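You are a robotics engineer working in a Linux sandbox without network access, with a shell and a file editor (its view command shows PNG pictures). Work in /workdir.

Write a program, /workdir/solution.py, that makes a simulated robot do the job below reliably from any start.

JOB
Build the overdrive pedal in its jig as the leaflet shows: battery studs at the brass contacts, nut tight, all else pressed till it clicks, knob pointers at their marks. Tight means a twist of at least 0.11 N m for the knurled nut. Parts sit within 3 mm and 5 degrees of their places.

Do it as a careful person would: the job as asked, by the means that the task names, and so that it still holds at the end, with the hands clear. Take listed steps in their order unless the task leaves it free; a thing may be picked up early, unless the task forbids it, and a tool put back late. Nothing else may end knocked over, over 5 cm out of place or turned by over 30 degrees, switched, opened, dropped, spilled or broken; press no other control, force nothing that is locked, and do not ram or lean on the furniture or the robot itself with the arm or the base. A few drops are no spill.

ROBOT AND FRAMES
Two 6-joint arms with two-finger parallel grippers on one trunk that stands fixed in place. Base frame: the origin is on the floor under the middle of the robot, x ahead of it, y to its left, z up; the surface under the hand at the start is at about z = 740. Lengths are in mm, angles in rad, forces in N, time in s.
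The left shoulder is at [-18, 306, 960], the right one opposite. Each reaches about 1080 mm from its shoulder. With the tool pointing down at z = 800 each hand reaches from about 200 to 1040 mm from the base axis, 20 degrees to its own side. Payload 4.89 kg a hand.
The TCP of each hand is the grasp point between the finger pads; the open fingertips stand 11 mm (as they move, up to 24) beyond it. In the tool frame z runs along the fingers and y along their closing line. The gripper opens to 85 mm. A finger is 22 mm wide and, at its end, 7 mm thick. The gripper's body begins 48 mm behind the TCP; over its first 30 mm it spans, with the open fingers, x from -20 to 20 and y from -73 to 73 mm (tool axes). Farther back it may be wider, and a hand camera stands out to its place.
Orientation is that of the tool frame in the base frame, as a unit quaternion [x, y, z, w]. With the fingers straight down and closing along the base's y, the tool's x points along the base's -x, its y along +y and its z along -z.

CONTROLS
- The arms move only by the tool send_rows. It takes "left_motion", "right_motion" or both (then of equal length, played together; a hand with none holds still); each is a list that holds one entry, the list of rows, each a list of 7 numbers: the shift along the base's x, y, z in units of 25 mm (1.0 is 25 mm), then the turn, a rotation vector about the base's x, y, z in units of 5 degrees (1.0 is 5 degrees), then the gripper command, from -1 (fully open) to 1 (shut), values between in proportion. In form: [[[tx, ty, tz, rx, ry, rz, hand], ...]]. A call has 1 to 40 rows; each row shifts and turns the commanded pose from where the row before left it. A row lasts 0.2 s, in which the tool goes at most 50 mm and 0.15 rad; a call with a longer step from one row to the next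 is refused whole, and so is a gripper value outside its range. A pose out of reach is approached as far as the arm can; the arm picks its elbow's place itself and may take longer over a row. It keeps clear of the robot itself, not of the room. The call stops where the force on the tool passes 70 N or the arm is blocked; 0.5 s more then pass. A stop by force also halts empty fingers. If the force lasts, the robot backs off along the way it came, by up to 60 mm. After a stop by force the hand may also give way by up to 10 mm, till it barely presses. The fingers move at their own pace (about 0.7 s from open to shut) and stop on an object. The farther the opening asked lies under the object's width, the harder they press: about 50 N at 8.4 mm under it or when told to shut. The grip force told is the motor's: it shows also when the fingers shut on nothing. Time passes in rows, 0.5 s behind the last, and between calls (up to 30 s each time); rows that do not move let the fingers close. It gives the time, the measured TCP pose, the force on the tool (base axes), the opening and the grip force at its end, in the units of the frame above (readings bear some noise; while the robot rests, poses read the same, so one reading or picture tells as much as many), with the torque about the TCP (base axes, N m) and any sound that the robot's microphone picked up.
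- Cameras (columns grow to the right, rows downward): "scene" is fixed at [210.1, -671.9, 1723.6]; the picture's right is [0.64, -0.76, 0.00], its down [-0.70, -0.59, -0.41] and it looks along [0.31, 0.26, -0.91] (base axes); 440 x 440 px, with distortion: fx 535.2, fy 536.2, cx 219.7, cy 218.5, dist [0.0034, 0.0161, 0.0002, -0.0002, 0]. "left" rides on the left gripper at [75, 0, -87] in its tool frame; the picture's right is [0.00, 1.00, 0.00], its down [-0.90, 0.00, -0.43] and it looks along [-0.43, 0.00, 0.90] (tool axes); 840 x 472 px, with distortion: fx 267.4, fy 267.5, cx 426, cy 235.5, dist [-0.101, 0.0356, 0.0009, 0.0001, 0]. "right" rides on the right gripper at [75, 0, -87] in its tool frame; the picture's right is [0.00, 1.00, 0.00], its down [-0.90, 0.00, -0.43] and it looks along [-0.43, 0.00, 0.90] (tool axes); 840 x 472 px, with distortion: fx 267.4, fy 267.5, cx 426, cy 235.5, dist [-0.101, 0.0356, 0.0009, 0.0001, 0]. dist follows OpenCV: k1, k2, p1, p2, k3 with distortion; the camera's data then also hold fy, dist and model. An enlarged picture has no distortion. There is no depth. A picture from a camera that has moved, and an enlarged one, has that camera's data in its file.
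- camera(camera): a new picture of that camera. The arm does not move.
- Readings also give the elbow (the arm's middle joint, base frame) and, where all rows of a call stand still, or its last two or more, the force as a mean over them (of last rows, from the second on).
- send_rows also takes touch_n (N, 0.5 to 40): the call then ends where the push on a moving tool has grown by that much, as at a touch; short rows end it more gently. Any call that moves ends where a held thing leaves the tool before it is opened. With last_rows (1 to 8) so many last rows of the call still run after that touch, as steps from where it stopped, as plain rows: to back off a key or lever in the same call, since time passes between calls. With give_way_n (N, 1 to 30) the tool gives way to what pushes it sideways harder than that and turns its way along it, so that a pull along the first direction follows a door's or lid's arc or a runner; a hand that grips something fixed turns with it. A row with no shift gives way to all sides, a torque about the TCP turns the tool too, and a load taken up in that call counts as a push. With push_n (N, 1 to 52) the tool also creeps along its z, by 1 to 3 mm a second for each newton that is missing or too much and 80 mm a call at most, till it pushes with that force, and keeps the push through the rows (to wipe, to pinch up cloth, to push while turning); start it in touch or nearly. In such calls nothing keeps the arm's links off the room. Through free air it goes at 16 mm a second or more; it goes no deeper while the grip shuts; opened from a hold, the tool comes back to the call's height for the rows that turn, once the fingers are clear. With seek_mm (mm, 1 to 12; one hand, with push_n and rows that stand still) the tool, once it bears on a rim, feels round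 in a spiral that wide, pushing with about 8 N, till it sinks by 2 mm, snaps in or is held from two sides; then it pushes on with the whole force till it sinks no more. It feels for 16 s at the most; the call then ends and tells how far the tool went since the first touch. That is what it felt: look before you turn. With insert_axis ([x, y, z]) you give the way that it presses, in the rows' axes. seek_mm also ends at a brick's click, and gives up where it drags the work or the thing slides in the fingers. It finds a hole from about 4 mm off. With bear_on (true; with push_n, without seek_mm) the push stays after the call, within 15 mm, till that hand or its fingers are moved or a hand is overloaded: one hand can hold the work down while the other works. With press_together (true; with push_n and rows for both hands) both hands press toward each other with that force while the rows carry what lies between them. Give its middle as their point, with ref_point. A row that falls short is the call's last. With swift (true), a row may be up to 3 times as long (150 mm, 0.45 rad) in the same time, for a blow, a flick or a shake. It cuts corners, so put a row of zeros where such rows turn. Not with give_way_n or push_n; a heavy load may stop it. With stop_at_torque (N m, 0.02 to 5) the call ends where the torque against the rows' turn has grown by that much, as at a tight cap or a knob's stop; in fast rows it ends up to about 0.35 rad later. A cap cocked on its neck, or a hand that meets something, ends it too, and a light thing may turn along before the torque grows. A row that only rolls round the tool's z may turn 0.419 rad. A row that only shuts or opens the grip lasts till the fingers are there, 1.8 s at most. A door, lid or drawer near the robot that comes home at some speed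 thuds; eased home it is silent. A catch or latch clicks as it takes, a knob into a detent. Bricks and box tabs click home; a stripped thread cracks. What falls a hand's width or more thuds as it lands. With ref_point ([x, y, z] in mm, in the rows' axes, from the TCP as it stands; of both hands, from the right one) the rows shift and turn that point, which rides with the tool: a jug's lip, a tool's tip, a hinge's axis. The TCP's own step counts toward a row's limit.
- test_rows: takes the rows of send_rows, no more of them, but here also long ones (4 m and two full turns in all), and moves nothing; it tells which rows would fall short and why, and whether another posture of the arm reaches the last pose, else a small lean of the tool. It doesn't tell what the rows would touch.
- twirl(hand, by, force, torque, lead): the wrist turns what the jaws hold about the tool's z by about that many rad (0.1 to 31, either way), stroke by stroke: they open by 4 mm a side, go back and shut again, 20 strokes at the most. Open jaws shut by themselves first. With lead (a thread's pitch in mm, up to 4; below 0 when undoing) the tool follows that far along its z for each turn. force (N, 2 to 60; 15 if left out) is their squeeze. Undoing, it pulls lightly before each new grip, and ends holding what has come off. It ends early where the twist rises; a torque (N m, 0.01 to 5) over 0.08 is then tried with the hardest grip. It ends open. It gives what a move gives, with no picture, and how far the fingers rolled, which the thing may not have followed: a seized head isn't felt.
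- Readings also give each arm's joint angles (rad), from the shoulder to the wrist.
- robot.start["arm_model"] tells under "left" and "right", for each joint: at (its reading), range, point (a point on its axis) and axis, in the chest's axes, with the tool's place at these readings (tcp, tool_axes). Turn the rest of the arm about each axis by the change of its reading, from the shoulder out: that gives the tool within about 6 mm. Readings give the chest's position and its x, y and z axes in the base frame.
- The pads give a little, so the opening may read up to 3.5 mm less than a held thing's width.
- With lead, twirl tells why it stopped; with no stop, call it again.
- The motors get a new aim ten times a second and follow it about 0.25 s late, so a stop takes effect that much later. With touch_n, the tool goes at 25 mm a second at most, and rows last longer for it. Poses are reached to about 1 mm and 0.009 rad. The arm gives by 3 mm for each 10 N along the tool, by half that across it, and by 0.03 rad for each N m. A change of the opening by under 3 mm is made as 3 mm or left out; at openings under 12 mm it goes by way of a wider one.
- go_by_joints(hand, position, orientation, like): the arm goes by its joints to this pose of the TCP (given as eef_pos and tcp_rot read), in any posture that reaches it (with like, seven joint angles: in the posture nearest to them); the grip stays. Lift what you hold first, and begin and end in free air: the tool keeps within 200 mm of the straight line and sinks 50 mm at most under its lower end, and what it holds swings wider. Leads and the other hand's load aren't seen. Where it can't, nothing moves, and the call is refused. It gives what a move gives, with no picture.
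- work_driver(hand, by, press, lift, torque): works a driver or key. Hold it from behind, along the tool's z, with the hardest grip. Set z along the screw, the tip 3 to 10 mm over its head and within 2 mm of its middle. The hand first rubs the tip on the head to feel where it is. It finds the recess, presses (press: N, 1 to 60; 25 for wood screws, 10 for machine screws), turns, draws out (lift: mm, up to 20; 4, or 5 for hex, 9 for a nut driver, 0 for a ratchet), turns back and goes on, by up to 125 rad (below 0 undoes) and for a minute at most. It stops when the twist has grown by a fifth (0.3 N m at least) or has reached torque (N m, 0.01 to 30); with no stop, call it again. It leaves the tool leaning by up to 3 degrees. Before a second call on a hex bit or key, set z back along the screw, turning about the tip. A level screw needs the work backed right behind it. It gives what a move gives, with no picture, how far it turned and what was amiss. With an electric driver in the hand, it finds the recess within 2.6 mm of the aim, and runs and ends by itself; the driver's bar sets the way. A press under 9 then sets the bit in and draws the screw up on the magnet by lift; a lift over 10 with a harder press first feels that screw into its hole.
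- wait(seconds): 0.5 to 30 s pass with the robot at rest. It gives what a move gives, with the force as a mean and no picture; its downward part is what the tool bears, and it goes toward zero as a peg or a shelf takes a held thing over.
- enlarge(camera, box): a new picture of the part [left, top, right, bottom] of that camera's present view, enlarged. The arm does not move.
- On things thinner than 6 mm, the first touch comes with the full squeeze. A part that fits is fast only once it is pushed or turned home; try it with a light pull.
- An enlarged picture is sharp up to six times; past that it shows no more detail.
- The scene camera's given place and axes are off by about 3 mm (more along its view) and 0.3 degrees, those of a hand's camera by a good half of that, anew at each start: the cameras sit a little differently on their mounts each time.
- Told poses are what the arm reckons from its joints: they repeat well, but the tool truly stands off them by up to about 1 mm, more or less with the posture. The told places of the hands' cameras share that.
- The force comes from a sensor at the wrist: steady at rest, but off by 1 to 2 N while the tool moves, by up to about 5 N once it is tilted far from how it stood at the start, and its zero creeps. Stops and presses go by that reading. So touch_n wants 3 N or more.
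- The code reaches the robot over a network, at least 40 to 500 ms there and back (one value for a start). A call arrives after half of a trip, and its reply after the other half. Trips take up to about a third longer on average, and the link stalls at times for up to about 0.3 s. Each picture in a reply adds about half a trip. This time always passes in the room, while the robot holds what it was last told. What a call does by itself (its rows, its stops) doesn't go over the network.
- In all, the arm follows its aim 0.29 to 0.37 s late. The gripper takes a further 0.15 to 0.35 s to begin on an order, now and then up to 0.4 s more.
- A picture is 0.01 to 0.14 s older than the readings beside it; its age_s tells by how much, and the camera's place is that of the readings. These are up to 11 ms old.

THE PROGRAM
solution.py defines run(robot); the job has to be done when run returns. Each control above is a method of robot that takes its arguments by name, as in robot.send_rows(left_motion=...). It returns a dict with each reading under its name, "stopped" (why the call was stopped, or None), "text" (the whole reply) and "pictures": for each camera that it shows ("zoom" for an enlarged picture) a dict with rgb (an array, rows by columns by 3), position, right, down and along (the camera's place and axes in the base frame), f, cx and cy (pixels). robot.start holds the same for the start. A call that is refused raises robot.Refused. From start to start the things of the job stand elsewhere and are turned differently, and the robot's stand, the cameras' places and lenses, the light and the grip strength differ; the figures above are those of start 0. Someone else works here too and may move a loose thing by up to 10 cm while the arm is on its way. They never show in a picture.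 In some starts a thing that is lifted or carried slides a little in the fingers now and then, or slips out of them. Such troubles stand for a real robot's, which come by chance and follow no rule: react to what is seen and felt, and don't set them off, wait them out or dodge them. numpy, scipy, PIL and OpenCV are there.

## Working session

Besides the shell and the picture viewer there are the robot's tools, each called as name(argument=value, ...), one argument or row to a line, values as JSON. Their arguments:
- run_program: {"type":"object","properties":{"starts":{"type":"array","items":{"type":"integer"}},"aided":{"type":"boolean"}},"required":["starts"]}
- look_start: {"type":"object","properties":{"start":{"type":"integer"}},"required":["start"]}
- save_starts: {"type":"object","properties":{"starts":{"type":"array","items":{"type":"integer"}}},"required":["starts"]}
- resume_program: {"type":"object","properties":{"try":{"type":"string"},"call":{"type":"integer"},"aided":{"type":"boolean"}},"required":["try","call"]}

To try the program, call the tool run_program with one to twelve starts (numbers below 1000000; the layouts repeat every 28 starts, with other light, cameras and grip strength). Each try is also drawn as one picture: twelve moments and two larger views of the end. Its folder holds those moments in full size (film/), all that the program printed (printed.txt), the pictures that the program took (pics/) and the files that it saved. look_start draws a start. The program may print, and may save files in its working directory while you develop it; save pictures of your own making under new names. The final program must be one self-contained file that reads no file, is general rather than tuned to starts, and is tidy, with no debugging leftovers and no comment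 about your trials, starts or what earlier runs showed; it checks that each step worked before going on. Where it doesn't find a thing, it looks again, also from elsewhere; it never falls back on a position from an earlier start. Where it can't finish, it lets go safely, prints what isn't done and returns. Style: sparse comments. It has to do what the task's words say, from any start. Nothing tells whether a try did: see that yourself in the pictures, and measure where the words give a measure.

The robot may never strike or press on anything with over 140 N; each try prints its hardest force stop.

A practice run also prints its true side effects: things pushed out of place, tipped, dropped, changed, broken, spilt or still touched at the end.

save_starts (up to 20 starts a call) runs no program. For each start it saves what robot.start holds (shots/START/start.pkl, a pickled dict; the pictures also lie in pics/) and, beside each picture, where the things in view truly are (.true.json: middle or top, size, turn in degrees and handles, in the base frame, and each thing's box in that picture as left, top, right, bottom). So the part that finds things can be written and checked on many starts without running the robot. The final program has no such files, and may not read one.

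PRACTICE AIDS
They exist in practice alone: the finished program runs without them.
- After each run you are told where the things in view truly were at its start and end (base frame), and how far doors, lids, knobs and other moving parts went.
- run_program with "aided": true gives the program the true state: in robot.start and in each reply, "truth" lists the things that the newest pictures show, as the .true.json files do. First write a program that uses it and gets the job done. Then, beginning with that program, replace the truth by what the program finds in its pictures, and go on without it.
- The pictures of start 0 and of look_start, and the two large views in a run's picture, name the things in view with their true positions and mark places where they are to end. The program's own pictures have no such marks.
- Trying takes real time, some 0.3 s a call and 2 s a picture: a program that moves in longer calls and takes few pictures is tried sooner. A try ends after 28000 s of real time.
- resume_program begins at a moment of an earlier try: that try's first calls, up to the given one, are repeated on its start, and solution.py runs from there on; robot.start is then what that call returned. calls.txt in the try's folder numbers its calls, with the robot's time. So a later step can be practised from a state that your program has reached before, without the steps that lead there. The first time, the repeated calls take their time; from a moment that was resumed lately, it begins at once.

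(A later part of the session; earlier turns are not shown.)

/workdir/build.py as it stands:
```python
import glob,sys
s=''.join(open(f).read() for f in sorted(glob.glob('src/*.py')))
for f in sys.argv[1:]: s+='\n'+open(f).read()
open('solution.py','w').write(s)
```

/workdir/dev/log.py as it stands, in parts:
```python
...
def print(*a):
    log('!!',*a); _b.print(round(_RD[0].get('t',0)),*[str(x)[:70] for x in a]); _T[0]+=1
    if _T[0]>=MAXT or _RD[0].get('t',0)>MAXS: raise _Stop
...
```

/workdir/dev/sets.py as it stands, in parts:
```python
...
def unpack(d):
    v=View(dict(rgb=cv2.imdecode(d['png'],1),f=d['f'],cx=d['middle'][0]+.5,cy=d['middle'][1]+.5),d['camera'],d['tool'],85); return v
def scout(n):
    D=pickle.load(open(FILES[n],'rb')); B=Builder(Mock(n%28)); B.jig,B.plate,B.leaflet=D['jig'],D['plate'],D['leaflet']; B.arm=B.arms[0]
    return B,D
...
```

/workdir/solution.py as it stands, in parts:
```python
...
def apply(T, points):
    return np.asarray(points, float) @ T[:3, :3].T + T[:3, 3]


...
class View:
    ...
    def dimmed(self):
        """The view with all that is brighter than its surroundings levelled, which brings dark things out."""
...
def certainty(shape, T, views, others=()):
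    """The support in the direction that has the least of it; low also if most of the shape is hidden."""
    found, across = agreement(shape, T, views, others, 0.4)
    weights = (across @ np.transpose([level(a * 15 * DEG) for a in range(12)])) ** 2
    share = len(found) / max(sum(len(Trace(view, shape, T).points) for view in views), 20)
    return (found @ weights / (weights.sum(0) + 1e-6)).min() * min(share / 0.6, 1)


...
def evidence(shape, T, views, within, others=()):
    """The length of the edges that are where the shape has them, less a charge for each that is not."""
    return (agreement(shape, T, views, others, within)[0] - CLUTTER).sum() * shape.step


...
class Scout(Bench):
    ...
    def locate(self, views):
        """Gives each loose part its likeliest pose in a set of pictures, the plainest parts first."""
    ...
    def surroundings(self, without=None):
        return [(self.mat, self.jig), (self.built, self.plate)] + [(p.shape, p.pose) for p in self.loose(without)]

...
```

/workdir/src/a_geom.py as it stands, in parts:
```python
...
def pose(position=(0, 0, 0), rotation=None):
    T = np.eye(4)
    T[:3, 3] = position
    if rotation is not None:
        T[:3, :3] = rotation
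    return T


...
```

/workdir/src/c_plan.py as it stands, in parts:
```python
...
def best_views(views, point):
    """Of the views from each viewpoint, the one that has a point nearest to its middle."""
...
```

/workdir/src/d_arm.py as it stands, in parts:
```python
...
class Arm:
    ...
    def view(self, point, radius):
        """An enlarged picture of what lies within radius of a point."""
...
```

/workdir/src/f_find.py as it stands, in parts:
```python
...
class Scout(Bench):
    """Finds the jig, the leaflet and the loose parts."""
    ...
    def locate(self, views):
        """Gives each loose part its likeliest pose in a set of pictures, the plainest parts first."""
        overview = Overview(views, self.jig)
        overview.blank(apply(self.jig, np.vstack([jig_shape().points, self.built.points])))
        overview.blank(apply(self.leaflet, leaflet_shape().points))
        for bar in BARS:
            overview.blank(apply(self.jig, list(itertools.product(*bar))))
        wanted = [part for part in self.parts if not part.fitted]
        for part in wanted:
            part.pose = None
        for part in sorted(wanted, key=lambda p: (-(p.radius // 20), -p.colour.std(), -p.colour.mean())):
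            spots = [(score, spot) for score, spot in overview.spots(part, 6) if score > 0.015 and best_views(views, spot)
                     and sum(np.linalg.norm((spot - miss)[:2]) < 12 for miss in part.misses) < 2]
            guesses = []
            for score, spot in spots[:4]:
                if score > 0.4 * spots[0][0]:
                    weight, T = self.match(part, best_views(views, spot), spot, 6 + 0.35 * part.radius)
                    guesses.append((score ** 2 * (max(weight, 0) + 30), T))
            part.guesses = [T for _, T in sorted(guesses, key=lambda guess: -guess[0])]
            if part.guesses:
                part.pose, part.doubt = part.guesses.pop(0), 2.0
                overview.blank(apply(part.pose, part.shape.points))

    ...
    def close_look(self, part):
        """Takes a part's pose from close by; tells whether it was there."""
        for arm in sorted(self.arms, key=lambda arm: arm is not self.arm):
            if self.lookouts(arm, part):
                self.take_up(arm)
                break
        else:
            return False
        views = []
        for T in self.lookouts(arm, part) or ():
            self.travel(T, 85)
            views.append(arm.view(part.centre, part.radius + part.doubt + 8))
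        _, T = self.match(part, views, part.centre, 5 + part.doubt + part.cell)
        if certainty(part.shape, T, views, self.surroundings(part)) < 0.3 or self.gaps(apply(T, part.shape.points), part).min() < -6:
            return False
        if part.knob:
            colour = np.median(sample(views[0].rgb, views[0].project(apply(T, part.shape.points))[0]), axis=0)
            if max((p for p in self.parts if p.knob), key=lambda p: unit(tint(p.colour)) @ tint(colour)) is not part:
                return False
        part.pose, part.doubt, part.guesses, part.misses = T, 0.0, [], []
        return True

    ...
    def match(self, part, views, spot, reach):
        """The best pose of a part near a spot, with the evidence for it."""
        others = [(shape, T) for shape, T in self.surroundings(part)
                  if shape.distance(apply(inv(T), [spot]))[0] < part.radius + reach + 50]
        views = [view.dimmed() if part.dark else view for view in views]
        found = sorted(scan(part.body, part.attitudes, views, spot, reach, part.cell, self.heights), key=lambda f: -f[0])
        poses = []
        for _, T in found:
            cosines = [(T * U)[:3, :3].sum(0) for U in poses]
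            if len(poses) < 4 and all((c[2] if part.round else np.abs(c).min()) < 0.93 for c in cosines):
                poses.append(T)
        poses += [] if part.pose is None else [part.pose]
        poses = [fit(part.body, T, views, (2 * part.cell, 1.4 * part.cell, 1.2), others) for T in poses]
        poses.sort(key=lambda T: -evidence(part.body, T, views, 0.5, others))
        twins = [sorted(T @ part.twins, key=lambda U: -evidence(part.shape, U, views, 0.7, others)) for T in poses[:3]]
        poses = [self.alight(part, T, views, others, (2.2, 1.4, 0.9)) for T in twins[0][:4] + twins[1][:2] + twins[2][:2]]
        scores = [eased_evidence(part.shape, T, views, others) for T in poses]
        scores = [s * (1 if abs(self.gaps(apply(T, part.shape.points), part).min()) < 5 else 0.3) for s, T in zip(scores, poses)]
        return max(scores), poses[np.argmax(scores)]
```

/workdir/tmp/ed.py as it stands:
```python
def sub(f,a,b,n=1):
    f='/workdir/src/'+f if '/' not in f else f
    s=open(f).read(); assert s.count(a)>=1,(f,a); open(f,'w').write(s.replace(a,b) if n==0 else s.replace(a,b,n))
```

```bash
cd /workdir && cat src/g_grasp.py
```

```text
# ---------------------------------------------------------------- choosing grasps

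class Grasp:
    """A way to hold a part. tool is the tool's pose in the part's frame, pick its pose on the bench."""

    def __init__(self, arm, closing, approach, tip, width, where):
        axes = np.column_stack([np.cross(closing, approach), closing, approach])
        self.arm, self.width = arm, width
        self.tool = pose(tip - approach * fingertip(width), axes)
        self.pick = where @ self.tool
        self.opening, self.release = None, width + 8


def closings(part):
    """Each closing line of a part, both ways round, with the width, the middle and points of its faces."""
    for line, width, middle, halves in part.pinches:
        face = np.array(list(itertools.product(*(np.linspace(-h, h, 2 * int(min(h, 7)) + 1) for h in halves))))
        headings = heading(part.pose[2]) + np.arange(90, 450, 15) * DEG
        for closing in map(level, headings) if part.round else (line, -line):
            yield closing, width, np.array(middle, float), face


def upward(T):
    """The steepest way up that slides between the pads."""
    return unit(Z - T[:3, 1] * T[2, 1])


class Planner(Scout):
    """Chooses how to take a part: straight to its seat, or first to a better place and attitude."""

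    def room(self, arm, T, width, lift=50, slack=0.0):
        """The most room that the fingers can have on both sides at a pose, and the opening for it (None: no room)."""
        best = 0.0, None
        if arm.kin.reaches(T) and arm.kin.reaches(shifted(T, upward(T) * lift)):
            hand = hand_balls(width)
            balls = np.vstack([np.column_stack([apply(T, hand[:, :3]), hand[:, 3]]), arm.kin.balls(T)])
            for spare in (4.5, 6.5, 8.5, 10.5) if (self.gaps(balls[:, :3]) - balls[:, 3]).min() > 7 else ():
                opening = width + spare + slack
                points = apply(T, finger_points(opening) + Z * (fingertip(width) - fingertip(opening)))
                gap, beside = self.gaps(np.vstack([points, points + Z * 2.5])).reshape(2, -1).min(1)
                if gap > 0.5 and min(spare / 2, beside) > max(best[0], 1.2):
                    best = min(spare / 2, beside), opening
        return best

    def to_seat(self, part, arm, only=None):
        """The best grasp from above that also has room at the seat (or only at a given pose on the plate), with that seat."""
        best, heights = (-np.inf, None), (0, 1.5) if only is None or not part.knob else (2, 5)
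        for closing, width, middle, face in closings(part):
            if closing[2] or abs(part.pose[2, :3] @ closing) > 0.3 or part.pose[2, 2] < 0.7:
                continue
            side = np.cross(Z, closing)
            half = (face @ side).max()
            offsets = np.linspace(-1, 1, 7) * max(0.6 * half, 11 - half) if half else [0]
            for along, higher in itertools.product(offsets, heights):
                grasp = Grasp(arm, closing, -Z, middle * (1, 1, 0) + side * along + Z * (part.tip + higher), width, part.pose)
                picking, grasp.opening = self.room(arm, grasp.pick, width)
                seats = part.seats(grasp) if only is None else [only]
                for seat in seats if picking else ():
                    place = self.plate @ seat @ grasp.tool
                    placing, release = self.room(arm, place, width, part.lead_in + 30)
                    if placing:
                        rolls = np.diff([arm.kin.inverse(T)[5] for T in (arm.aim, grasp.pick, place)])
                        score = min(picking, 4) + min(placing, 4) + self.whim()
                        score -= 0.1 * abs(along) + 0.6 * higher + 0.15 * np.abs(rolls).sum()
                        if score > best[0]:
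                            best, grasp.release = (score, (grasp, seat)), max(release - 2, width + 4.5)
        return best[1]

    def turnings(self, part):
        """Grasps from any side: the worth of each place for the fingertips, and what is to point up when let go."""
        points, up, small = part.shape.points, part.pose[2, :3], part.radius < 30
        across, deep = (g.reshape(-1, 1) for g in np.meshgrid(np.arange(-15, 15.1, 1.25), np.arange(-4, 12.1, 0.8)))
        for closing, width, middle, face in closings(part):
            normal = X if closing[2] else Z
            side = np.cross(normal, closing)
            goals = [goal for goal in (normal, -normal, side, -side) if goal[2] > 0.5 or (goal[2] == 0 and up[2] < 0.5)]
            for a in np.arange(0, 360, 6) * DEG if abs(closing @ up) < 0.5 else ():
                approach = rot(closing * a) @ normal
                if approach @ up > -0.3 or (not small and approach[2] > -0.75):
                    continue
                wide = np.cross(closing, approach)
                tips = middle + across * wide + deep * approach
                held = (np.abs(face @ wide - across) < 10.2) & (face @ approach < deep - 0.7)
                count = held.sum(1, keepdims=True) + 1e-9
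                hold = np.sqrt(12 * np.maximum(held @ face ** 2 / count - (held @ face / count) ** 2, 0).sum(1))
                firm = np.minimum(hold, 9) + 0.5 * np.log(count[:, 0] / count.max()) - 0.03 * np.abs(across[:, 0])
                for goal in goals:
                    steady = 0.55 * small * np.arctan2(np.ptp(points @ np.cross(closing, goal)), np.ptp(points @ goal))
                    for share in np.linspace(-1, 1, 7) if small else [0]:
                        then = rot(closing * share * steady) @ goal
                        above = np.min([tips @ v - 11 * abs(wide @ v) - (points @ v).min() for v in (up, then)], axis=0)
                        usable = (above > 0.9) & (hold > 3.5)
                        if usable.any() and approach @ then < -0.3:
                            cost = 20 * (goal[2] == 0) + 2.5 * share ** 2 + self.whim()
                            cost += angle(approach, -up) ** 2 + angle(approach, -then) ** 2
                            worths = firm + 0.6 * np.minimum(above, 4) - cost
                            yield worths[usable], tips[usable], closing, approach, width, then

    def free_spots(self, part, arm):
        """Points of the mat within easy reach and with room around them for a part, those near the jig first."""
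        ring = np.array([level(a * 30 * DEG) * r * (part.radius + 18) + Z * 6 for a in range(12) for r in (0.3, 0.65, 1)])
        spots = [(x, y, 0) for x, y in itertools.product(range(-270, 271, 30), range(-110, 71, 30))
                 if abs(x) < MAT_X[1] - part.radius and abs(y + 20) < 130 - part.radius]
        spots.sort(key=lambda spot: np.hypot(spot[0], spot[1] + 80) + 30 * self.whim())
        return [spot for spot in apply(self.jig, spots)
                if np.linalg.norm((spot - arm.kin.base)[:2]) < 880 and self.gaps(spot + ring, part).min() > 5][:8]

    def landing(self, part, grasp, then, spots):
        """A pose on the mat, with the given direction up, in which the hand has room to leave the part."""
        R = swing(then, Z)
        first = heading(grasp.pick[:3, 1]) - heading(R @ grasp.tool[:3, 1])
        for spot, step in itertools.product(spots, sorted(range(-5, 7), key=abs)):
            P = pose(spot, rot(Z * (first + step * 30 * DEG)) @ R)
            P = shifted(P, -(P[:3, :3] @ part.shape.centre) * (1, 1, 0) - Z * (part.shape.points @ then).min())
            if self.room(grasp.arm, P @ grasp.tool, grasp.width, slack=2)[0] > 2:
                return P
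        return None

    def takings(self, part, arm, worths, tips, closing, approach, width):
        """For one direction of the hand, the grasps with the most room: as the part lies, or levelling it."""
        corners = np.array(list(itertools.product((-11.5, 0, 11.5), np.array([-8, 0, 8]) + width / 2 + 3, (0, -8))))
        corners = np.vstack([corners, corners * (1, -1, 1)]) @ (np.cross(closing, approach), closing, approach)
        line = part.pose[:3, :3] @ closing
        levelled = turn(rotvec(swing(line, line * (1, 1, 0))), part.centre) @ part.pose
        for where, slack in [(part.pose, 0)] + [(levelled, abs(line[2]) * 30)] * bool(0.08 < abs(line[2]) < 0.4):
            if arm.kin.reaches(Grasp(arm, closing, approach, tips[0], width, where).pick, 0):
                gaps = self.gaps(apply(where, (tips[:, None] + corners).reshape(-1, 3)), part).reshape(len(tips), -1).min(1)
                scores = np.where(gaps > 0.6, worths - 0.7 * np.maximum(2.5 - gaps, 0) - 0.4 * slack, -np.inf)
                grasp = Grasp(arm, closing, approach, tips[scores.argmax()], width, where)
                yield scores.max(), grasp, slack

    def to_mat(self, part, arm):
        """The best way to set a part down in the open and nearer to upright: its worth, the grasp and the new pose."""
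        spots, hopeless, best = self.free_spots(part, arm), set(), (-np.inf, None, None)
        for worths, tips, closing, approach, width, then in sorted(self.turnings(part), key=lambda t: -t[0].max()):
            better = worths > best[0] + 0.3
            lean = round(angle_about(closing, -then, approach) / (3 * DEG))
            if lean in hopeless or not better.any():
                continue
            for score, grasp, slack in self.takings(part, arm, worths[better], tips[better], closing, approach, width):
                grasp.opening = self.room(arm, grasp.pick, width, slack=slack)[1] if score > best[0] else None
                if grasp.opening:
                    P = self.landing(part, grasp, then, spots)
                    if P is None:
                        hopeless.add(lean)
                    else:
                        best = score, grasp, P
        return best
```

```bash
cd /workdir && cat src/h_build.py
```

```text
# ---------------------------------------------------------------- handling

class Handler(Planner):
    """Takes, carries and sets down parts. held is the pose of the part in the hand, in the tool's frame."""

    def __init__(self, robot):
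        super().__init__(robot)
        self.part = self.grasp = self.held = None

    def hold(self, held):
        self.held = held
        self.load = None if held is None else apply(held, self.part.shape.points[::3])

    def holding(self):
        return self.held is not None and -4 < self.arm.width - self.grasp.width < 2.5

    def rise(self, height):
        arm = self.arm
        goal = shifted(arm.aim, upward(arm.aim) * height)
        stopped = arm.move(goal, step=5, touch_n=12)['stopped']
        if stopped and self.held is None and np.linalg.norm(arm.force) < 5:
            stopped = arm.move(goal, step=5, touch_n=12)['stopped']
        if stopped:
            raise Trouble(f'lifting ended early: {stopped}')

    def grip(self, part, grasp):
        """Comes down on a part, after a last look at it, and shuts the fingers."""
        arm = grasp.arm
        self.take_up(arm)
        self.travel(shifted(grasp.pick, upward(grasp.pick) * 45), grasp.opening)
        views, others = [arm.view(part.centre, part.radius + 8)], self.surroundings(part)
        prior = part.pose, (1.5, 1.5, 0.1, 0.003, 0.003, 0.005), np.eye(3)
        T = fit(part.shape, part.pose, views, (2, 1.2, 0.8), others, prior)
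        if support(part.shape, T, views, others) < 0.35:
            raise Trouble('it is no longer where it was seen')
        goal = shifted(grasp.pick, apply(T, part.shape.centre) - part.centre)
        arm.move(shifted(goal, upward(goal) * 35), goal, step=5, touch_n=7)
        if np.linalg.norm((arm.tool - goal)[:3, 3]) > 2.5:
            raise Trouble('the fingers met something')
        arm.trim(goal, 0.7)
        arm.set_width(0)
        astray = inv(arm.tool) @ goal
        self.part, self.grasp = part, grasp
        self.hold(shifted(astray, -Y * astray[1, 3]) @ inv(grasp.tool))
        if not self.holding():
            part.doubt = 8.0
            raise Trouble('the grasp missed')

    def pick(self, part, grasp):
        self.grip(part, grasp)
        part.pose = None
        self.rise(20)

    def let_go(self, width):
        """Opens where the part stands and lifts the hand clear of it."""
        arm = self.arm
        if np.linalg.norm(arm.force) > 4:
            arm.push(2)
        arm.set_width(width)
        self.hold(None)
        self.rise(45)

    def put_down(self, P):
        arm, part = self.arm, self.part
        goal = P @ inv(self.held)
        self.travel(shifted(goal, Z * 16))
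        arm.move(shifted(goal, -Z * 2.5), step=2, touch_n=4)
        P = arm.tool @ self.held
        part.pose, part.doubt = turn(rotvec(swing(P[:3, :3] @ part.rest(P), Z)), apply(P, part.shape.centre)) @ P, 7.0
        self.let_go(self.grasp.width + 8.5)

    def relocate(self, part):
        """Sets a part down in the open, nearer to upright; tells whether a way to do so was found."""
        plans = [self.to_mat(part, arm) for arm in self.arms]
        _, grasp, P = max(plans, key=lambda plan: plan[0] + 3 * (plan[1] is not None and plan[1].arm is self.arm))
        if grasp is not None:
            self.pick(part, grasp)
            self.put_down(P)
        return grasp is not None

    def check_hold(self):
        """Takes the held part's pose anew; tells whether it is still as it was grasped."""
        arm, shape = self.arm, self.part.shape
        views = [arm.view(apply(arm.tool @ self.held, shape.centre), self.part.radius + 10)]
        tool = views[0].tool
        P, axes, spin = tool @ self.held, tool[:3, :3], 0.1 if self.part.round else 0.02
        kept = fit(shape, P, views, (2, 1.2, 0.7), prior=(P, (1, 0.4, 0.03, 0.001, 0.001, spin), axes))
        starts = [tool @ turn(Y * a, Z * 15) @ shifted(self.held, X * x) for a in (-0.15, 0, 0.15) for x in (-4, 0, 4)]
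        slid = max((fit(shape, T, views, (4, 2.5, 1.5, 0.8), prior=(T, (4, 0.4, 3, 0.002, 0.2, spin), axes)) for T in starts),
                   key=lambda T: support(shape, T, views))
        scores = [support(shape, T, views) for T in (kept, slid)]
        firm = scores[1] < 1.25 * scores[0] + 0.03
        self.hold(inv(tool) @ (kept if firm else slid))
        return firm and scores[0] > 0.2 and np.linalg.norm(apply(kept, shape.centre) - apply(P, shape.centre)) < 2.5

    def free_hand(self):
        """Frees the hand after a mishap; what it still carries goes back on the mat."""
        arm, part = self.arm, self.part
        if self.held is not None and part.pose is None:
            if self.holding():
                if np.linalg.norm(arm.force) > 4:
                    arm.move(arm.tool)
                self.rise(part.lead_in + 10)
                up = (self.grasp.pick @ inv(self.grasp.tool))[2, :3]
                P = self.landing(part, self.grasp, Z if up[2] > 0.5 else up, self.free_spots(part, arm))
                if P is None:
                    raise Trouble('there is no room to set it down')
                return self.put_down(P)
            part.pose, part.doubt = self.fallen(part, arm.tool @ self.held), 18.0
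        if self.held is None:
            self.rise(30)
        else:
            self.let_go(max(self.grasp.release, arm.width + 4.5))

    def withdraw(self):
        """Leaves the hands empty and clear of the work."""
        arm = self.arm
        if self.held is not None:
            if self.holding() and self.part.pose is None:
                arm.move(shifted(arm.aim, -Z * 150), step=4, touch_n=4)
            self.let_go(self.grasp.width + 8)
        if arm is not None:
            arm.move(shifted(arm.aim, Z * 60), step=5, touch_n=12)


# ---------------------------------------------------------------- building

LEAD, TIGHT, WRIST_END = 1.5, 0.165, 2.9


class Builder(Handler):
    """Takes each part to its seat and makes it fast there."""

    def __init__(self, robot):
        super().__init__(robot)
        self.loosened = 0

    def home(self, part):
        """Tells whether a part is fast, going by the clicks and pops heard; other pops are counted as loosened."""
        while self.sounds:
            clicked = self.sounds.pop(0) != 'pop'
            if part.press and part.fast != clicked:
                part.fast = clicked
            elif not clicked:
                self.loosened += 1
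        return part.fast

    def sight_plate(self, others):
        """Takes the plate's pose anew from where the hand stands."""
        view = self.arm.view(self.plate[:3, 3] + Z * self.built.centre[2], 75)
        prior = self.plate, (1, 1, 0.15, 0.002, 0.002, 0.005), np.eye(3)
        T = fit(self.built, self.plate, [view], (2, 1.2, 0.7), others, prior)
        if support(self.built, T, [view], others) < 0.25:
            raise Trouble('the plate is not where it was')
        self.plate = T

    def height(self, P, part):
        return (inv(self.plate @ part.seat) @ P)[2, 3]

    def line_up(self, part, seat):
        """Brings the held part to just above its seat, going by fresh pictures; gives the tool's pose at the seat."""
        arm = self.arm
        hover = shifted(self.plate @ seat @ inv(self.held), Z * (CROSSING - seat[2, 3] + 1))
        self.travel(hover @ pose(Y * 65 * (part.radius > 40)))
        if not self.check_hold() and self.setbacks < 4:
            raise Trouble('it has slipped in the fingers')
        self.sight_plate([(part.shape, arm.tool @ self.held)])
        goal = self.plate @ seat @ inv(self.held)
        self.travel(shifted(goal, Z * (part.lead_in + 3)))
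        arm.trim(shifted(goal, Z * (part.lead_in + 3)), 0.7)
        return goal

    def lower(self, part, seat):
        """Brings the held part down till it bears on its seat, feeling round for it if it meets a rim."""
        arm = self.arm

        def down():
            if not self.holding():
                raise Trouble('it has left the fingers')
            return self.home(part) or self.height(arm.tool @ self.held, part) < part.catch + 2

        for _ in range(2):
            goal = self.line_up(part, seat)
            for seeking in (False, True):
                if seeking:
                    arm.send([arm.aim] * 3, push_n=10, seek_mm=2.5)
                    goal = pose((*arm.aim[:2, 3], goal[2, 3]), goal[:3, :3])
                arm.move(shifted(goal, -Z * 1.5), step=2.5, touch_n=6)
                if down() or (arm.push(8) and down()):
                    return
            arm.push(1)
            self.rise(part.lead_in)
        raise Trouble('it does not go down to its seat')

    def push_home(self, part, most):
        """Pushes harder and harder till the part clicks."""
        for force in (10, 20, 31, 42, 52):
            if force <= most and not self.home(part):
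                self.arm.push(force)

    def bring(self, part, grasp, seat):
        self.pick(part, grasp)
        try:
            self.lower(part, seat)
            self.push_home(part, part.shove)
            part.pose = self.plate @ seat
        finally:
            if self.home(part):
                part.pose = self.plate @ seat
        part.doubt, part.tries = 0.0, 0
        if part.name == 'nut':
            part.pose = shifted(part.pose, Z * part.catch)
            self.screw(part)
        self.let_go(grasp.release)

    def press(self, part):
        """Presses a part that lies in its place home with the fingertips."""
        arm, (point, width) = self.arm, part.press
        part.pose = self.plate @ part.seat
        far, spot = heading(self.plate[:3, 1]), apply(part.pose, point)
        poses = [pose(spot + Z * fingertip(width), hand_axes(far + a * np.pi / 2)) for a in range(4)]
        poses = [T for T in poses if self.gaps(apply(shifted(T, Z * 1.5), finger_points(width))).min() > 0.3
                 and arm.kin.reaches(T) and arm.kin.reaches(shifted(T, Z * 48))]
        if poses:
            goal = min(poses, key=lambda T: abs(arm.kin.inverse(T)[5] - arm.kin.inverse(arm.aim)[5]))
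            self.travel(shifted(goal, Z * 48), width)
            arm.trim(shifted(goal, Z * 48), 0.7)
            arm.move(shifted(goal, -Z * 2), step=4, touch_n=6)
            if arm.tool[2, 3] - goal[2, 3] < part.catch + 2.5:
                self.push_home(part, 52)
                if not self.home(part):
                    arm.move(shifted(arm.aim, -Z * 3.5), step=1.2)
            arm.push(2)
            self.rise(48)

    def twist(self):
        readings = []
        for _ in range(3):
            self.arm.call('wait', seconds=0.5)
            readings.append(self.arm.twist)
        return np.mean(readings)

    def regrip(self, axis, tip):
        """Lets the nut go, rolls the wrist back and takes it again; gives the torque reading of the free hand."""
        arm = self.arm
        arm.push(1, 2)
        arm.set_width(self.grasp.width + 8)
        arm.roll(-WRIST_END - arm.wrist)
        goal = pose((*axis, tip + fingertip(self.grasp.width)), hand_axes(heading(-arm.tool[:3, 0])))
        arm.move(goal)
        arm.trim(goal, 0.7)
        zero = self.twist()
        arm.set_width(0)
        if not self.holding():
            raise Trouble('the nut is not between the fingers')
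        return zero

    def screw(self, part):
        """Turns the held nut down stroke by stroke, slowly at the last, till it is tight."""
        arm = self.arm
        arm.push(6)
        axis, floor = arm.tool[:2, 3], (self.plate @ part.seat)[2, 3]
        to_go, zero = min(self.height(part.pose, part), part.catch) / LEAD * 2 * np.pi, None
        while to_go > -5 * np.pi:
            if zero is None or arm.wrist > WRIST_END - 0.1:
                zero = self.regrip(axis, floor + part.tip + max(to_go, 0) * LEAD / (2 * np.pi))
            before, free = arm.wrist, WRIST_END - arm.wrist
            if to_go > 4.5:
                reply = arm.roll(min(free, to_go - 4), push_n=6, stop_at_torque=0.12)
            else:
                reply = arm.roll(min(free, 2), 0.1, push_n=6, stop_at_torque=0.08)
            to_go -= max(arm.wrist - before, 0.1)
            if reply['stopped'] or arm.twist - zero > 0.1:
                if arm.wrist > WRIST_END - 0.5:
                    zero = self.regrip(axis, floor + part.tip + max(to_go, 0) * LEAD / (2 * np.pi))
                for nudges in range(14):
                    twist = self.twist() - zero
                    if twist > TIGHT:
                        part.fast = True
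                        return
                    if twist < 0.04 and nudges > 2:
                        break
                    arm.roll(0.035, push_n=6)
        raise Trouble('the nut does not get tight')

    def grip_seated(self, part, turns):
        """Grips a part on its seat with room for the first of the given clockwise turns that has any; gives that turn."""
        for by in turns:
            plan = self.to_seat(part, self.arm, inv(self.plate) @ part.pose @ turn(-Z * by))
            if plan:
                self.grip(part, plan[0])
                return by
        raise Trouble('there is no room to grip it')

    def sits(self, part, spare=0.0):
        """Looks whether a part sits in its place, or at most spare above it. A knob may point anywhere."""
        self.sight_plate([(part.shape, self.plate @ part.seat)])
        T = S = self.plate @ part.seat
        views, others = [self.arm.view(apply(S, part.shape.centre), part.radius + 8)], [(self.built, self.plate)]
        spread = 0.2, 0.2, 3, 0.004, 0.004, 0.1
        if part.knob:
            T = fit(part.body, T, views, (3, 2, 1.2), others, (T, spread, np.eye(3)))
            T = max((T @ turn(Z * a * DEG) for a in range(0, 360, 6)), key=lambda U: evidence(part.shape, U, views, 0.5, others))
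        T = fit(part.shape, T, views, (1.5, 1, 0.7) if part.knob else (3, 2, 1.2, 0.7), others, (T, spread, np.eye(3)))
        part.pose, off = T if part.knob else S, inv(S) @ T
        return (support(part.shape, T, views, others) > 0.3 and np.linalg.norm(off[:3, 3]) < 2.8 + spare
                and (part.round or np.linalg.norm(rotvec(off)) < 5 * DEG))

    def point(self, part):
        """Turns a knob till its pointer is at the mark."""
        for _ in range(9):
            error = heading((inv(self.plate @ part.seat) @ part.pose)[:3, 0])
            if abs(error) < 2.8 * DEG:
                return
            by = self.grip_seated(part, [np.clip(error, -most, most) for most in (0.7, 0.45, 0.2)])
            self.arm.roll(by, 0.1, stop_at_torque=0.12)
            self.let_go(self.grasp.release)
            if not self.sits(part):
                break
        raise Trouble('its pointer is not at the mark')

    def finish(self, part):
        """Sees to it that a part that lies on its seat is fast, and checks it."""
        part.tries += 1
        if part.name == 'nut' and not part.fast:
            self.grip_seated(part, [0])
            self.screw(part)
            self.let_go(self.grasp.release)
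        if part.press and not self.home(part):
            if not self.sits(part, part.catch):
                raise Trouble('it does not lie on its seat')
            self.press(part)
            if not self.home(part):
                raise Trouble('it did not click')
        if not self.sits(part):
            part.fast &= part.name != 'nut'
            if not part.fast or part.knob or part.tries < 3:
                raise Trouble('it does not sit in its place')
        if part.knob:
            self.point(part)
        self.mark(part, True)

    def on_seat(self, part):
        """Tells whether a part that is not yet fast lies on its seat, and is to be left there."""
        off = inv(self.plate @ part.seat) @ part.pose
        turned = 0 if part.round else np.arccos(min(abs(off[0, 0]) if part.name == 'chip' else off[0, 0], 1))
        threaded = part.name == 'nut' and off[2, 3] < part.catch - 1
        return (np.hypot(*off[:2, 3]) < 2.5 and off[2, 3] < part.catch + 2.5 and max(angle(off[:3, 2], Z), turned) < 6 * DEG
                and (part.tries < 2 or threaded))

    def advance(self, part):
        """One step toward having a part fitted."""
        if not self.home(part):
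            self.inspect(part)
        if part.fast or self.on_seat(part):
            return self.finish(part)
        for arm in sorted(self.arms, key=lambda arm: arm is not self.arm):
            plan = self.to_seat(part, arm)
            if plan:
                self.bring(part, *plan)
                return self.finish(part)
        if not self.relocate(part):
            near = min(self.loose(part), key=lambda p: np.linalg.norm(p.centre - part.centre) - p.radius, default=None)
            if near is not None:
                self.inspect(near)
            if near is None or not self.relocate(near):
                raise Trouble('no way to grasp it was found')

    def install(self, part):
        self.setbacks = 0
        for _ in range(14):
            try:
                if self.held is not None:
                    self.free_hand()
                self.advance(part)
            except Lost as lost:
                raise Trouble(f'the {lost} was not found')
            except Trouble as trouble:
                print(f'{part.name}: {trouble}')
                self.setbacks += 1
                try:
                    self.free_hand()
                    self.refit_jig()
                except Trouble as further:
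                    print(f'{part.name}: {further}')
            if part.fitted:
                return
        raise Trouble(f'the {part.name} could not be fitted')

    def mend(self):
        """After a pop, presses the fitted parts again till as many have clicked."""
        for part in reversed(self.parts):
            if self.loosened and part.fitted and part.press:
                part.fast = False
                self.press(part)
                self.loosened -= self.home(part)
                part.fast = True
        if self.loosened:
            print('a pop was heard, but no fitted part clicked again')
            self.loosened = 0

    def recheck(self):
        """Looks at all the knobs till none needs turning, as work on one may turn another."""
        for _ in range(3):
            self.overlook()
            standing = self.arm.aim
            for part in self.parts:
                if part.knob:
                    self.overlook()
                    self.mark(part, False)
                    self.install(part)
            if self.arm.aim is standing:
                return

    def build(self, start):
        self.look_round(start)
        for part in self.parts:
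            self.install(part)
            self.mend()
        self.recheck()


def run(robot):
    builder = Builder(robot)
    try:
        builder.build(robot.start)
    except Trouble as trouble:
        print(f'stopping: {trouble}')
    try:
        builder.withdraw()
    except Trouble as trouble:
        print(f'withdrawing: {trouble}')
    missing = [part.name for part in builder.parts if not part.fitted]
    print('not done: ' + ', '.join(missing) if missing else 'the pedal is built')
```

```bash
cd /workdir && cat tmp/t30.py tmp/t47.py dev/log.py dev/flow.py dev/sets.py
```

```text
from dev.sets import *
for n in [int(a) for a in sys.argv[1:]] or FILES:
    B,D=scout(n); t0=time.process_time(); B.locate([unpack(d) for d in D['survey']])
    es={p.name:err(p,p.pose,D['truth'][LONG[p.name]]) for p in B.parts if LONG[p.name] in D['truth']}
    print(n,'cpu %.0f'%(time.process_time()-t0),len(es),'worst %.1f'%max([e[0] for e in es.values() if e[0]<4]),{k:np.round(e).tolist() for k,e in es.items() if e[0]>=4 or (k in('board','cover','battery') and max(abs(e[1]),abs(e[2]))>8)},flush=True)
from dev.sets import *
import solution as S
ims=[]
for n in (28,41):
    B,D=scout(n); m=B.match; rec=[]
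    def g(p,views,spot,reach):
        r=m(p,views,spot,reach)
        if p.name=='chip': rec.append((views,spot,r))
        return r
    B.match=g; B.locate([unpack(d) for d in D['survey']]); p=B.parts[1]; t=D['truth'][LONG['chip']]; print(t['centre'],t['yaw'],t['tilt'])
    for v,s,r in rec: print(np.round(s),round(r[0]),show(r[1]))
    v,s,r=rec[0]; R=rot(Z*t['yaw']*DEG); Tt=pose(np.array(t['centre'])-R@p.shape.centre,R); dv=[x.dimmed() for x in v]
    Tt=B.alight(p,Tt,dv,B.surroundings(p),(2.2,1.4,.9)); print('true',show(Tt),eased_evidence(p.shape,Tt,dv,[]),evidence(p.body,Tt,dv,.5),evidence(p.body,r[1],dv,.5))
    ims+=[draw(x,[(p.body,r[1]),(p.body,Tt)],size=400,pad=25) for x in dv]
sheet(ims,'tmp/m.png',4)


# ---- development logging
import time as _time, builtins as _b, pickle as _pk
_LOG=open('log.txt','w',buffering=1)
_RD=[{}]; _N=[0]; _PIC=[0]; _TRUTH={}
_LONG=dict(zip(['board','chip','battery','cover','nut','cap','red knob','blue knob','yellow knob'],['circuit board','amplifier chip','block battery','pedal cover','knurled nut','foot switch cap','red knob','blue knob','yellow knob']))
def log(*a): _b.print(*a,file=_LOG)
MAXT,MAXS,_T=9,1400,[0]
class _Stop(BaseException): pass
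def print(*a):
    log('!!',*a); _b.print(round(_RD[0].get('t',0)),*[str(x)[:70] for x in a]); _T[0]+=1
    if _T[0]>=MAXT or _RD[0].get('t',0)>MAXS: raise _Stop
_run=run
def run(robot):
    try: _run(robot)
    except _Stop: robot.camera(camera='right')
    finally: _pk.dump(_STATES,open('states.pkl','wb'))
def show(T): return 'None' if T is None else f'{np.round(T[:3,3],2).tolist()} yaw {np.degrees(heading(T[:3,0])):.1f} tilt {np.degrees(angle(T[:3,2],Z)):.1f}'
def _tr(p):
    t=_TRUTH.get(_LONG[p.name]); return '' if t is None else f" TRUE {t['centre']} yaw {t['yaw']} tilt {t['tilt']}"
_STATES={}; _B=[None]
_init=Bench.__init__
def _binit(self,robot): _init(self,robot); _B[0]=self
Bench.__init__=_binit
_call=Arm.call
def _logged(self,control,**k):
    r=_call(self,control,**k); _N[0]+=1; _RD[0]=self.readings
    for t in r.get('truth',[]): _TRUTH[t['name']]=t
    if r.get('pictures'):
        B=_B[0]; _STATES[_N[0]]=dict(jig=B.jig,plate=B.plate,leaflet=B.leaflet,side=self.side,mount=self.mount,told=self.told_mount,width=self.width,held=B.held,parts=[(p.pose,p.doubt,p.fitted) for p in B.parts])
    rows=k.get(self.side+'_motion',[[]])[0]
    more=' | '.join(l.replace('the force on the tool changed by as much as was asked','TOUCH').split('; the commanded')[0][:140] for l in r['text'].split('\n') if l and not l.startswith(('left','right','chest','t:','truth','zoom')))
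    T=self.tool
    if self.readings['t']>MAXS: print('out of time')
    log(f"   #{_N[0]} t{self.readings['t']:.1f} {self.side[0]} {control}", len(rows) or '', {a:b for a,b in k.items() if 'motion' not in a} or '',
        *([] if r.get('pictures') else [np.round(T[:3,3],1).tolist(), f'lean {np.degrees(angle(T[:3,2],-Z)):.0f} q6 {self.wrist:.2f} F', self.force.tolist(), f'M {self.twist:.2f} w {self.width}', more]))
    return r
Arm.call=_logged
def _wrap(cls,name,after):
    f=getattr(cls,name)
    def g(self,*a,**k):
        t0=_time.process_time(); log('>',name,*[x.name for x in a if isinstance(x,Part)]); r=f(self,*a,**k); log('<',name,f'cpu {_time.process_time()-t0:.1f}',after(self,r,*a)); return r
    setattr(cls,name,g)
def _where(p): return 'None' if p.pose is None else f'{np.round(p.centre,1).tolist()}'+show(p.pose).split(']')[1]
def _g(g): return 'None' if g is None else f'{g.arm.side} w {g.width} open {g.opening:.1f} tool {show(g.tool)} pick lean {np.degrees(angle(g.pick[:3,2],-Z)):.0f}'
_wrap(Scout,'find_jig',lambda s,r,*a:show(s.jig))
_wrap(Scout,'calibrate',lambda s,r,*a:show(s.plate)+' mount '+str(np.round((s.arm.mount-s.arm.told_mount)[:3,3],2)))
_wrap(Scout,'refit_jig',lambda s,r,*a:show(s.jig))
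_wrap(Scout,'locate',lambda s,r,*a:'leaflet '+show(s.leaflet)+''.join(f'\n      {p.name} {_where(p)}{_tr(p)}' for p in s.parts if not p.fitted))
_wrap(Scout,'close_look',lambda s,r,p:f'{r} {_where(p)}{_tr(p)}')
_wrap(Planner,'to_seat',lambda s,r,*a:_g(r and r[0]))
_wrap(Planner,'to_mat',lambda s,r,*a:f'{r[0]:.1f} {_g(r[1])} -> {show(r[2])}')
_wrap(Handler,'grip',lambda s,r,*a:show(s.held))
_wrap(Handler,'put_down',lambda s,r,*a:_where(s.part))
_wrap(Handler,'check_hold',lambda s,r:f'{r} {show(s.held)} centre {np.round(apply(s.arm.tool@s.held,s.part.shape.centre),1)}{_tr(s.part)}')
_wrap(Builder,'sight_plate',lambda s,r,*a:show(s.plate))
_wrap(Builder,'lower',lambda s,r,p,seat:show(inv(s.plate@seat)@s.arm.tool@s.held))
_wrap(Builder,'press',lambda s,r,p:p.fast)
_wrap(Builder,'screw',lambda s,r,*a:r)
_wrap(Builder,'point',lambda s,r,p:_where(p))
_wrap(Builder,'sits',lambda s,r,p,*a:f'{r} {_where(p)}{_tr(p)}')
_wrap(Handler,'free_hand',lambda s,r:'')
def _spy(f):
    def g(shape,T,*a,**k):
        r=f(shape,T,*a,**k)
        import sys as _s
        who=_s._getframe(1).f_code.co_name
        if who in ('close_look','grip','sits','find_jig','check_hold','sight_plate'): log(f'      {f.__name__} in {who}: {r:.2f} at',show(T))
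        return r
    return g
support,certainty=_spy(support),_spy(certainty)
# runs solution.run on a crude mock (perception replaced by the truth) to catch plain errors.  usage: ./py dev/flow.py N..
import os; os.makedirs('/workdir/tmp/flow',exist_ok=True); os.chdir('/workdir/tmp/flow')
import solution as S
from dev.world import *
from dev.mock import Mock
class Sim(Mock):
    def __init__(s,n):
        super().__init__(n); s.start['pictures']={k:dict(v,rgb=v['rgb']*0) for k,v in s.start['pictures'].items()}
        s.J=true_jig(n); s.parts=kit(); true_parts(n,s.parts); s.held=None; s.turned=0; s.r['text']=''; s.home=set()
        s.arms={a:Arm(s,a,s.r,[]) for a in ('left','right')}; s.nn=n
    def reply(s,stopped=None,text=''): return dict(s.r,stopped=stopped,text=text,pictures={})
    def wait(s,seconds): s.r['t']+=seconds; return s.reply()
    def send_rows(s,touch_n=None,push_n=None,stop_at_torque=None,seek_mm=None,**k):
        (key,(rows,)),=k.items(); side=key[:-7]; A=s.arms[side]; text=''; stopped=None
        assert 1<=len(rows)<=40
        for row in rows:
            T=A.tool; spin=np.array(row[3:6])*5*DEG; sh=25*np.array(row[:3])
            roll=np.linalg.norm(np.cross(spin,T[:3,2]))<0.01 and np.linalg.norm(sh)<1e-6
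            assert np.linalg.norm(sh)<=50 and np.linalg.norm(spin)<=(0.419 if roll else 0.15),row
            T=pose(T[:3,3]+sh,rot(spin)@T[:3,:3]); w=42.5*(1-row[6])
            if s.held and w>s.held[2]:
                p=s.held[0]; P=p.pose; s.held=None
                if np.linalg.norm((P-s.J@p.seat)[:2,3])>3:
                    P=turn(rotvec(swing(P[:3,:3]@p.rest(P),Z)),p.centre)@P; p.pose=shifted(P,Z*(751-apply(P,p.shape.points)[:,2].min()))
            if not s.held and w==0 and A.width>1:
                for p in s.parts:
                    tip=apply(inv(p.pose),apply(T,Z*fingertip(A.width)))
                    for line,pw,mid,halves in p.pinches:
                        c=(inv(p.pose)@T)[:3,1]
                        if (p.round or abs(c@line)>.9) and pw<A.width<pw+22 and abs((tip-mid)@c)<3 and np.linalg.norm(tip-mid)<p.radius+8 and (p.name not in s.home or p.knob): s.held=(p,inv(T)@p.pose,pw)
            if s.held:
                p,H,w=s.held; off=inv(s.J@p.seat)@T@H
                if np.linalg.norm(off[:2,3])<2:
                    if p.name=='nut' and off[2,3]<12: s.turned+=spin@T[:3,2]
                    floor=p.catch if p.name not in s.home else 0
                    if p.name=='nut': floor=max(9-s.turned*1.5/6.283,0)
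                    if push_n and push_n>25 and p.name not in s.home: s.home.add(p.name); text='heard: snap'; floor=0
                    if off[2,3]<floor or (push_n and push_n>3): T=shifted(T,Z*(floor-off[2,3])); stopped='touch' if touch_n else None
                    if p.name=='nut':
                        s.r[side+'_moment']=[0,0,max(0,s.turned-37.4)*.6]
                        if stop_at_torque and s.turned>37.5: stopped='torque'
                p.pose=T@H
            else:
                s.r[side+'_moment']=[0,0,0]
                for b in s.parts:
                    if b.press and abs(b.press[1]-w)<1 and np.linalg.norm((b.pose-s.J@b.seat)[:2,3])<3:
                        off=apply(inv(s.J@b.seat),apply(T,Z*fingertip(w)))-b.press[0]
                        if np.linalg.norm(off[:2])<3 and off[2]<1.01:
                            if touch_n: T=shifted(T,Z*(1-off[2])); stopped='touch'
                            if push_n and push_n>30 and b.name not in s.home: s.home.add(b.name); text='heard: snap'
            s.r[side+'_eef_pos']=T[:3,3]; s.r[side+'_tcp_rot']=Rotation.from_matrix(T[:3,:3]).as_quat(); s.r[side+'_grip_width']=w; s.r['t']+=0.2
            q=A.kin.inverse(T); assert q is not None; s.r[side+'_joint angles']=list(q)
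            if stopped: break
        s.r['t']+=0.8
        return s.reply(stopped,text)
    def camera(s,camera,box=None):
        A=s.arms[camera]; C=A.tool@A.told_mount; p=dict(s.start['pictures'][camera],position=C[:3,3],right=C[:3,0],down=C[:3,1],along=C[:3,2])
        if box: assert 0<=box[0]<box[2]<=840 and 0<=box[1]<box[3]<=472,box
        return dict(text='',stopped=None,pictures={camera:p,'zoom':p})
    enlarge=camera
def locate(B,views):
    for p,q in zip(B.parts,W.parts):
        if not p.fitted: p.pose,p.doubt=q.pose.copy(),2.
S.Scout.locate=locate
S.Scout.match=lambda B,p,*a:(9,W.parts[B.parts.index(p)].pose.copy())
S.support=S.certainty=lambda *a,**k:.6; S.tint=lambda c:np.zeros(3) if not np.any(c) else np.log(c+12.)-np.log(c+12.).mean(); S.best_shift=lambda s,T,*a:T; S.find_mat=lambda v:W.J; S.find_leaflet=lambda v,j:true_leaflet(W.nn)
_cl=S.Scout.close_look
def cl(B,p):
    S.sample=lambda im,uv,_s=S.sample: np.tile(p.colour,(3,1)) if im.dtype==np.uint8 else _s(im,uv)
    r=_cl(B,p); S.sample=sample; return r
S.Scout.close_look=cl
_sits=S.Builder.sits
def sits(B,p,*a):
    r=_sits(B,p,*a); q=W.parts[B.parts.index(p)]
    if p.knob:
        if not hasattr(q,'once'): q.once=1; q.pose=q.pose@turn(Z*np.random.uniform(-1,1))
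        p.pose=B.plate@p.seat@turn(Z*heading((inv(W.J)@q.pose)[:3,0]))
    return r
S.Builder.sits=sits
for n in map(int,sys.argv[1:]):
    W=Sim(n); t0=time.time(); S._T[0]=0; S.MAXT=6; S.MAXS=2000; S.run(W); __import__('builtins').print('layout',n,'cpu %.0f'%(time.time()-t0))
import pickle
from dev.tools import *
from dev.mock import Mock
from dev.world import LONG
FILES={int(f.split('start')[1].split('/')[0]):f for f in sorted(glob.glob('/workdir/runs/*/set.pkl'))}
def unpack(d):
    v=View(dict(rgb=cv2.imdecode(d['png'],1),f=d['f'],cx=d['middle'][0]+.5,cy=d['middle'][1]+.5),d['camera'],d['tool'],85); return v
def scout(n):
    D=pickle.load(open(FILES[n],'rb')); B=Builder(Mock(n%28)); B.jig,B.plate,B.leaflet=D['jig'],D['plate'],D['leaflet']; B.arm=B.arms[0]
    return B,D
def err(p,T,t):
    if T is None: return 999,0,0
    c=apply(T,p.shape.centre); tilt=np.degrees(angle(T[:3,2],Z)); per={'chip':180,'nut':1,'cap':1}.get(p.name,360)
    dy=(np.degrees(heading(T[:3,0]))-t['yaw']+per/2)%per-per/2
    return np.linalg.norm((c-t['centre'])[:2]),tilt-(t['tilt'] or 0),dy if not t['tilt'] else 0
```

```bash
cd /workdir && export OMP_NUM_THREADS=1 && cat tmp/ed.py && cat tmp/t44.py && cat > tmp/t48.py <<'E'
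from dev.sets import *
import solution as S
for n in [int(a) for a in sys.argv[1:]] or FILES:
    B,D=scout(n); m=B.match; rec=[]
    def g(p,views,spot,reach):
        r=m(p,views,spot,reach)
        if p.name=='chip': rec.append((views,spot,r))
        return r
    B.match=g; B.locate([unpack(d) for d in D['survey']]); p=B.parts[1]; t=D['truth'][LONG['chip']]
    out=[]
    for v,s,r in rec:
        dv=[x.dimmed() for x in v]; o=B.surroundings(p)
        out.append(f"d{np.linalg.norm((apply(r[1],p.shape.centre)-t['centre'])[:2]):.0f} ev{r[0]:.0f} body{evidence(p.body,r[1],dv,.5,o):.0f} c{certainty(p.body,r[1],dv,o):.2f}")
    print(n,out,flush=True)
E
python3 build.py && (./py tmp/t48.py 28 29 30 31 32 33 34 35 36 37 > tmp/o1.txt & ./py tmp/t48.py 38 39 40 41 42 43 44 45 46 > tmp/o2.txt; wait; cat tmp/o1.txt tmp/o2.txt)
```

```text
def sub(f,a,b,n=1):
    f='/workdir/src/'+f if '/' not in f else f
    s=open(f).read(); assert s.count(a)>=1,(f,a); open(f,'w').write(s.replace(a,b) if n==0 else s.replace(a,b,n))
from dev.sets import *
def weakest(shape,T,views,others,within=.4):
    P=[];S=[]
    for t in (Trace(v,shape,T,others) for v in views):
        if len(t.points):
            o,s=t.search(T,3*within); S.append(s*np.exp(-.5*(o/within)**2)); P.append(t.pull()[:,:2])
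    if not P: return 0
    P=np.vstack(P);S=np.concatenate(S)
    W=(P@np.array([level(a)[:2] for a in np.arange(12)*np.pi/12]).T)**2
    return (S@W/W.sum(0)).min()
if __name__=='__main__':
  rng=np.random.default_rng(0)
  for n in [int(a) for a in sys.argv[1:]] or FILES:
    B,D=scout(n); out=[]; t0=time.process_time()
    for p in B.parts: p.pose,p.doubt=D['close'][p.name]['prior'],2.
    for p in B.parts:
        C=D['close'][p.name]; views=[unpack(d) for d in C['views']]
        keep=p.pose; spot=p.centre+level(rng.uniform(0,7))*rng.uniform(0,12); p.pose=None
        _,T=B.match(p,views,spot,5+12+p.cell); p.pose=keep
        s=certainty(p.shape,T,views,B.surroundings(p)); e=err(p,T,C['truth'])
        bad=e[0]>2.3 or abs(e[1])>4 or abs(e[2])>2.5
        out.append(f"{p.name[:3]} {100*s:.0f}/{100*weakest(p.shape,T,views,B.surroundings(p)):.0f}"+(f" **{e[0]:.1f},{e[1]:.0f},{e[2]:.1f}**" if bad else ''))
    print(n,' | '.join(out),f'{time.process_time()-t0:.0f}',flush=True)
28 ['d10 ev46 body47 c0.19', 'd465 ev-44 body-6 c0.12', 'd2 ev21 body42 c0.36', 'd469 ev-44 body-4 c0.12']
29 ['d1 ev34 body87 c0.41', 'd1 ev34 body87 c0.41', 'd1 ev35 body87 c0.40']
30 ['d1 ev-34 body27 c0.25', 'd377 ev-57 body-19 c0.02', 'd4 ev-57 body-16 c0.10', 'd358 ev-51 body-30 c0.06']
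31 ['d1 ev17 body40 c0.28', 'd1 ev30 body47 c0.32', 'd11 ev-32 body-9 c0.07']
32 ['d326 ev-78 body-46 c0.03', 'd1 ev72 body101 c0.46', 'd324 ev-86 body-21 c0.04', 'd226 ev9 body31 c0.19']
33 ['d1 ev3 body32 c0.27', 'd1 ev4 body32 c0.25', 'd119 ev-58 body-25 c0.05', 'd119 ev-57 body-24 c0.05']
34 ['d0 ev68 body82 c0.33', 'd454 ev26 body39 c0.16', 'd11 ev34 body53 c0.28', 'd410 ev-7 body-7 c0.15']
35 ['d1 ev25 body50 c0.40', 'd177 ev-0 body26 c0.22', 'd380 ev-36 body-10 c0.06', 'd274 ev2 body7 c0.02']
36 ['d1 ev-4 body44 c0.22', 'd1 ev-4 body44 c0.21', 'd306 ev-36 body-29 c0.04', 'd290 ev2 body5 c0.22']
37 ['d1 ev7 body18 c0.18']
38 ['d1 ev25 body36 c0.32', 'd1 ev25 body36 c0.32', 'd165 ev9 body27 c0.25', 'd203 ev-5 body-6 c0.10']
39 ['d2 ev7 body47 c0.24', 'd359 ev-41 body-2 c0.11', 'd2 ev8 body48 c0.24', 'd357 ev4 body16 c0.01']
40 ['d2 ev200 body172 c0.49', 'd336 ev38 body47 c0.07', 'd397 ev17 body25 c0.18']
41 ['d8 ev-6 body30 c0.11', 'd374 ev-45 body-25 c0.04', 'd2 ev-11 body43 c0.22', 'd384 ev-54 body-8 c0.13']
42 ['d2 ev-22 body24 c0.20', 'd168 ev-44 body-23 c0.08', 'd189 ev-8 body-20 c0.09', 'd263 ev-100 body-42 c0.08']
43 ['d1 ev-6 body53 c0.29', 'd135 ev-55 body-12 c0.01', 'd1 ev-18 body42 c0.26', 'd326 ev24 body22 c0.02']
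44 ['d1 ev12 body74 c0.28', 'd1 ev13 body74 c0.28', 'd184 ev-51 body-33 c0.06']
45 ['d2 ev23 body64 c0.33', 'd376 ev-48 body-12 c0.07', 'd193 ev23 body23 c0.03']
46 ['d1 ev38 body67 c0.44', 'd1 ev26 body50 c0.33']
```

```bash
cd /workdir && export OMP_NUM_THREADS=1 && python3 - <<'E'
exec(open('tmp/ed.py').read())
sub('f_find.py',"""                    weight, T = self.match(part, best_views(views, spot), spot, 6 + 0.35 * part.radius)
                    guesses.append((score ** 2 * (max(weight, 0) + 30), T))
""","""                    seen = [view.dimmed() if part.dark else view for view in best_views(views, spot)]
                    T = self.match(part, seen, spot, 6 + 0.35 * part.radius)
                    guesses.append((score * certainty(part.body, T, seen, self.surroundings(part)) ** 2, T))
""")
sub('f_find.py',"""        _, T = self.match(part, views, part.centre, 5 + part.doubt + part.cell)
""","""        T = self.match(part, [view.dimmed() if part.dark else view for view in views], part.centre, 5 + part.doubt + part.cell)
""")
sub('f_find.py',"""        views = [view.dimmed() if part.dark else view for view in views]
        found""","""        found""")
sub('f_find.py','"""The best pose of a part near a spot, with the evidence for it."""','"""The best pose of a part near a spot."""')
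sub('f_find.py',"return max(scores), poses[np.argmax(scores)]","return poses[np.argmax(scores)]")
sub('/workdir/dev/flow.py',"S.Scout.match=lambda B,p,*a:(9,W.parts[B.parts.index(p)].pose.copy())","S.Scout.match=lambda B,p,*a:W.parts[B.parts.index(p)].pose.copy()")
sub('/workdir/tmp/t44.py',"_,T=B.match(p,views,","T=B.match(p,[v.dimmed() if p.dark else v for v in views],")
E
python3 build.py && (./py tmp/t30.py 28 29 30 31 32 33 34 35 36 37 > tmp/o1.txt & ./py tmp/t30.py 38 39 40 41 42 43 44 45 46 > tmp/o2.txt; wait; cat tmp/o1.txt tmp/o2.txt)
```

```text
28 cpu 11 9 worst 1.9 {'battery': [1.0, 180.0, -1.0]}
29 cpu 15 9 worst 1.8 {'battery': [2.0, 180.0, -1.0]}
30 cpu 15 9 worst 2.1 {'battery': [1.0, 180.0, 0.0]}
31 cpu 11 9 worst 3.2 {'battery': [3.0, 180.0, 0.0]}
32 cpu 14 9 worst 1.3 {'battery': [0.0, 180.0, -0.0]}
33 cpu 11 9 worst 2.9 {'battery': [3.0, 139.0, 0.0]}
34 cpu 22 9 worst 1.8 {}
35 cpu 14 9 worst 1.3 {}
36 cpu 17 9 worst 1.6 {}
37 cpu 10 9 worst 1.4 {}
38 cpu 13 9 worst 2.4 {}
39 cpu 15 9 worst 3.3 {}
40 cpu 15 9 worst 2.3 {}
41 cpu 16 9 worst 2.3 {}
42 cpu 17 9 worst 2.2 {'battery': [4.0, 0.0, -0.0]}
43 cpu 19 9 worst 2.8 {}
44 cpu 15 9 worst 1.8 {}
45 cpu 16 9 worst 2.4 {}
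46 cpu 12 9 worst 1.8 {}
```

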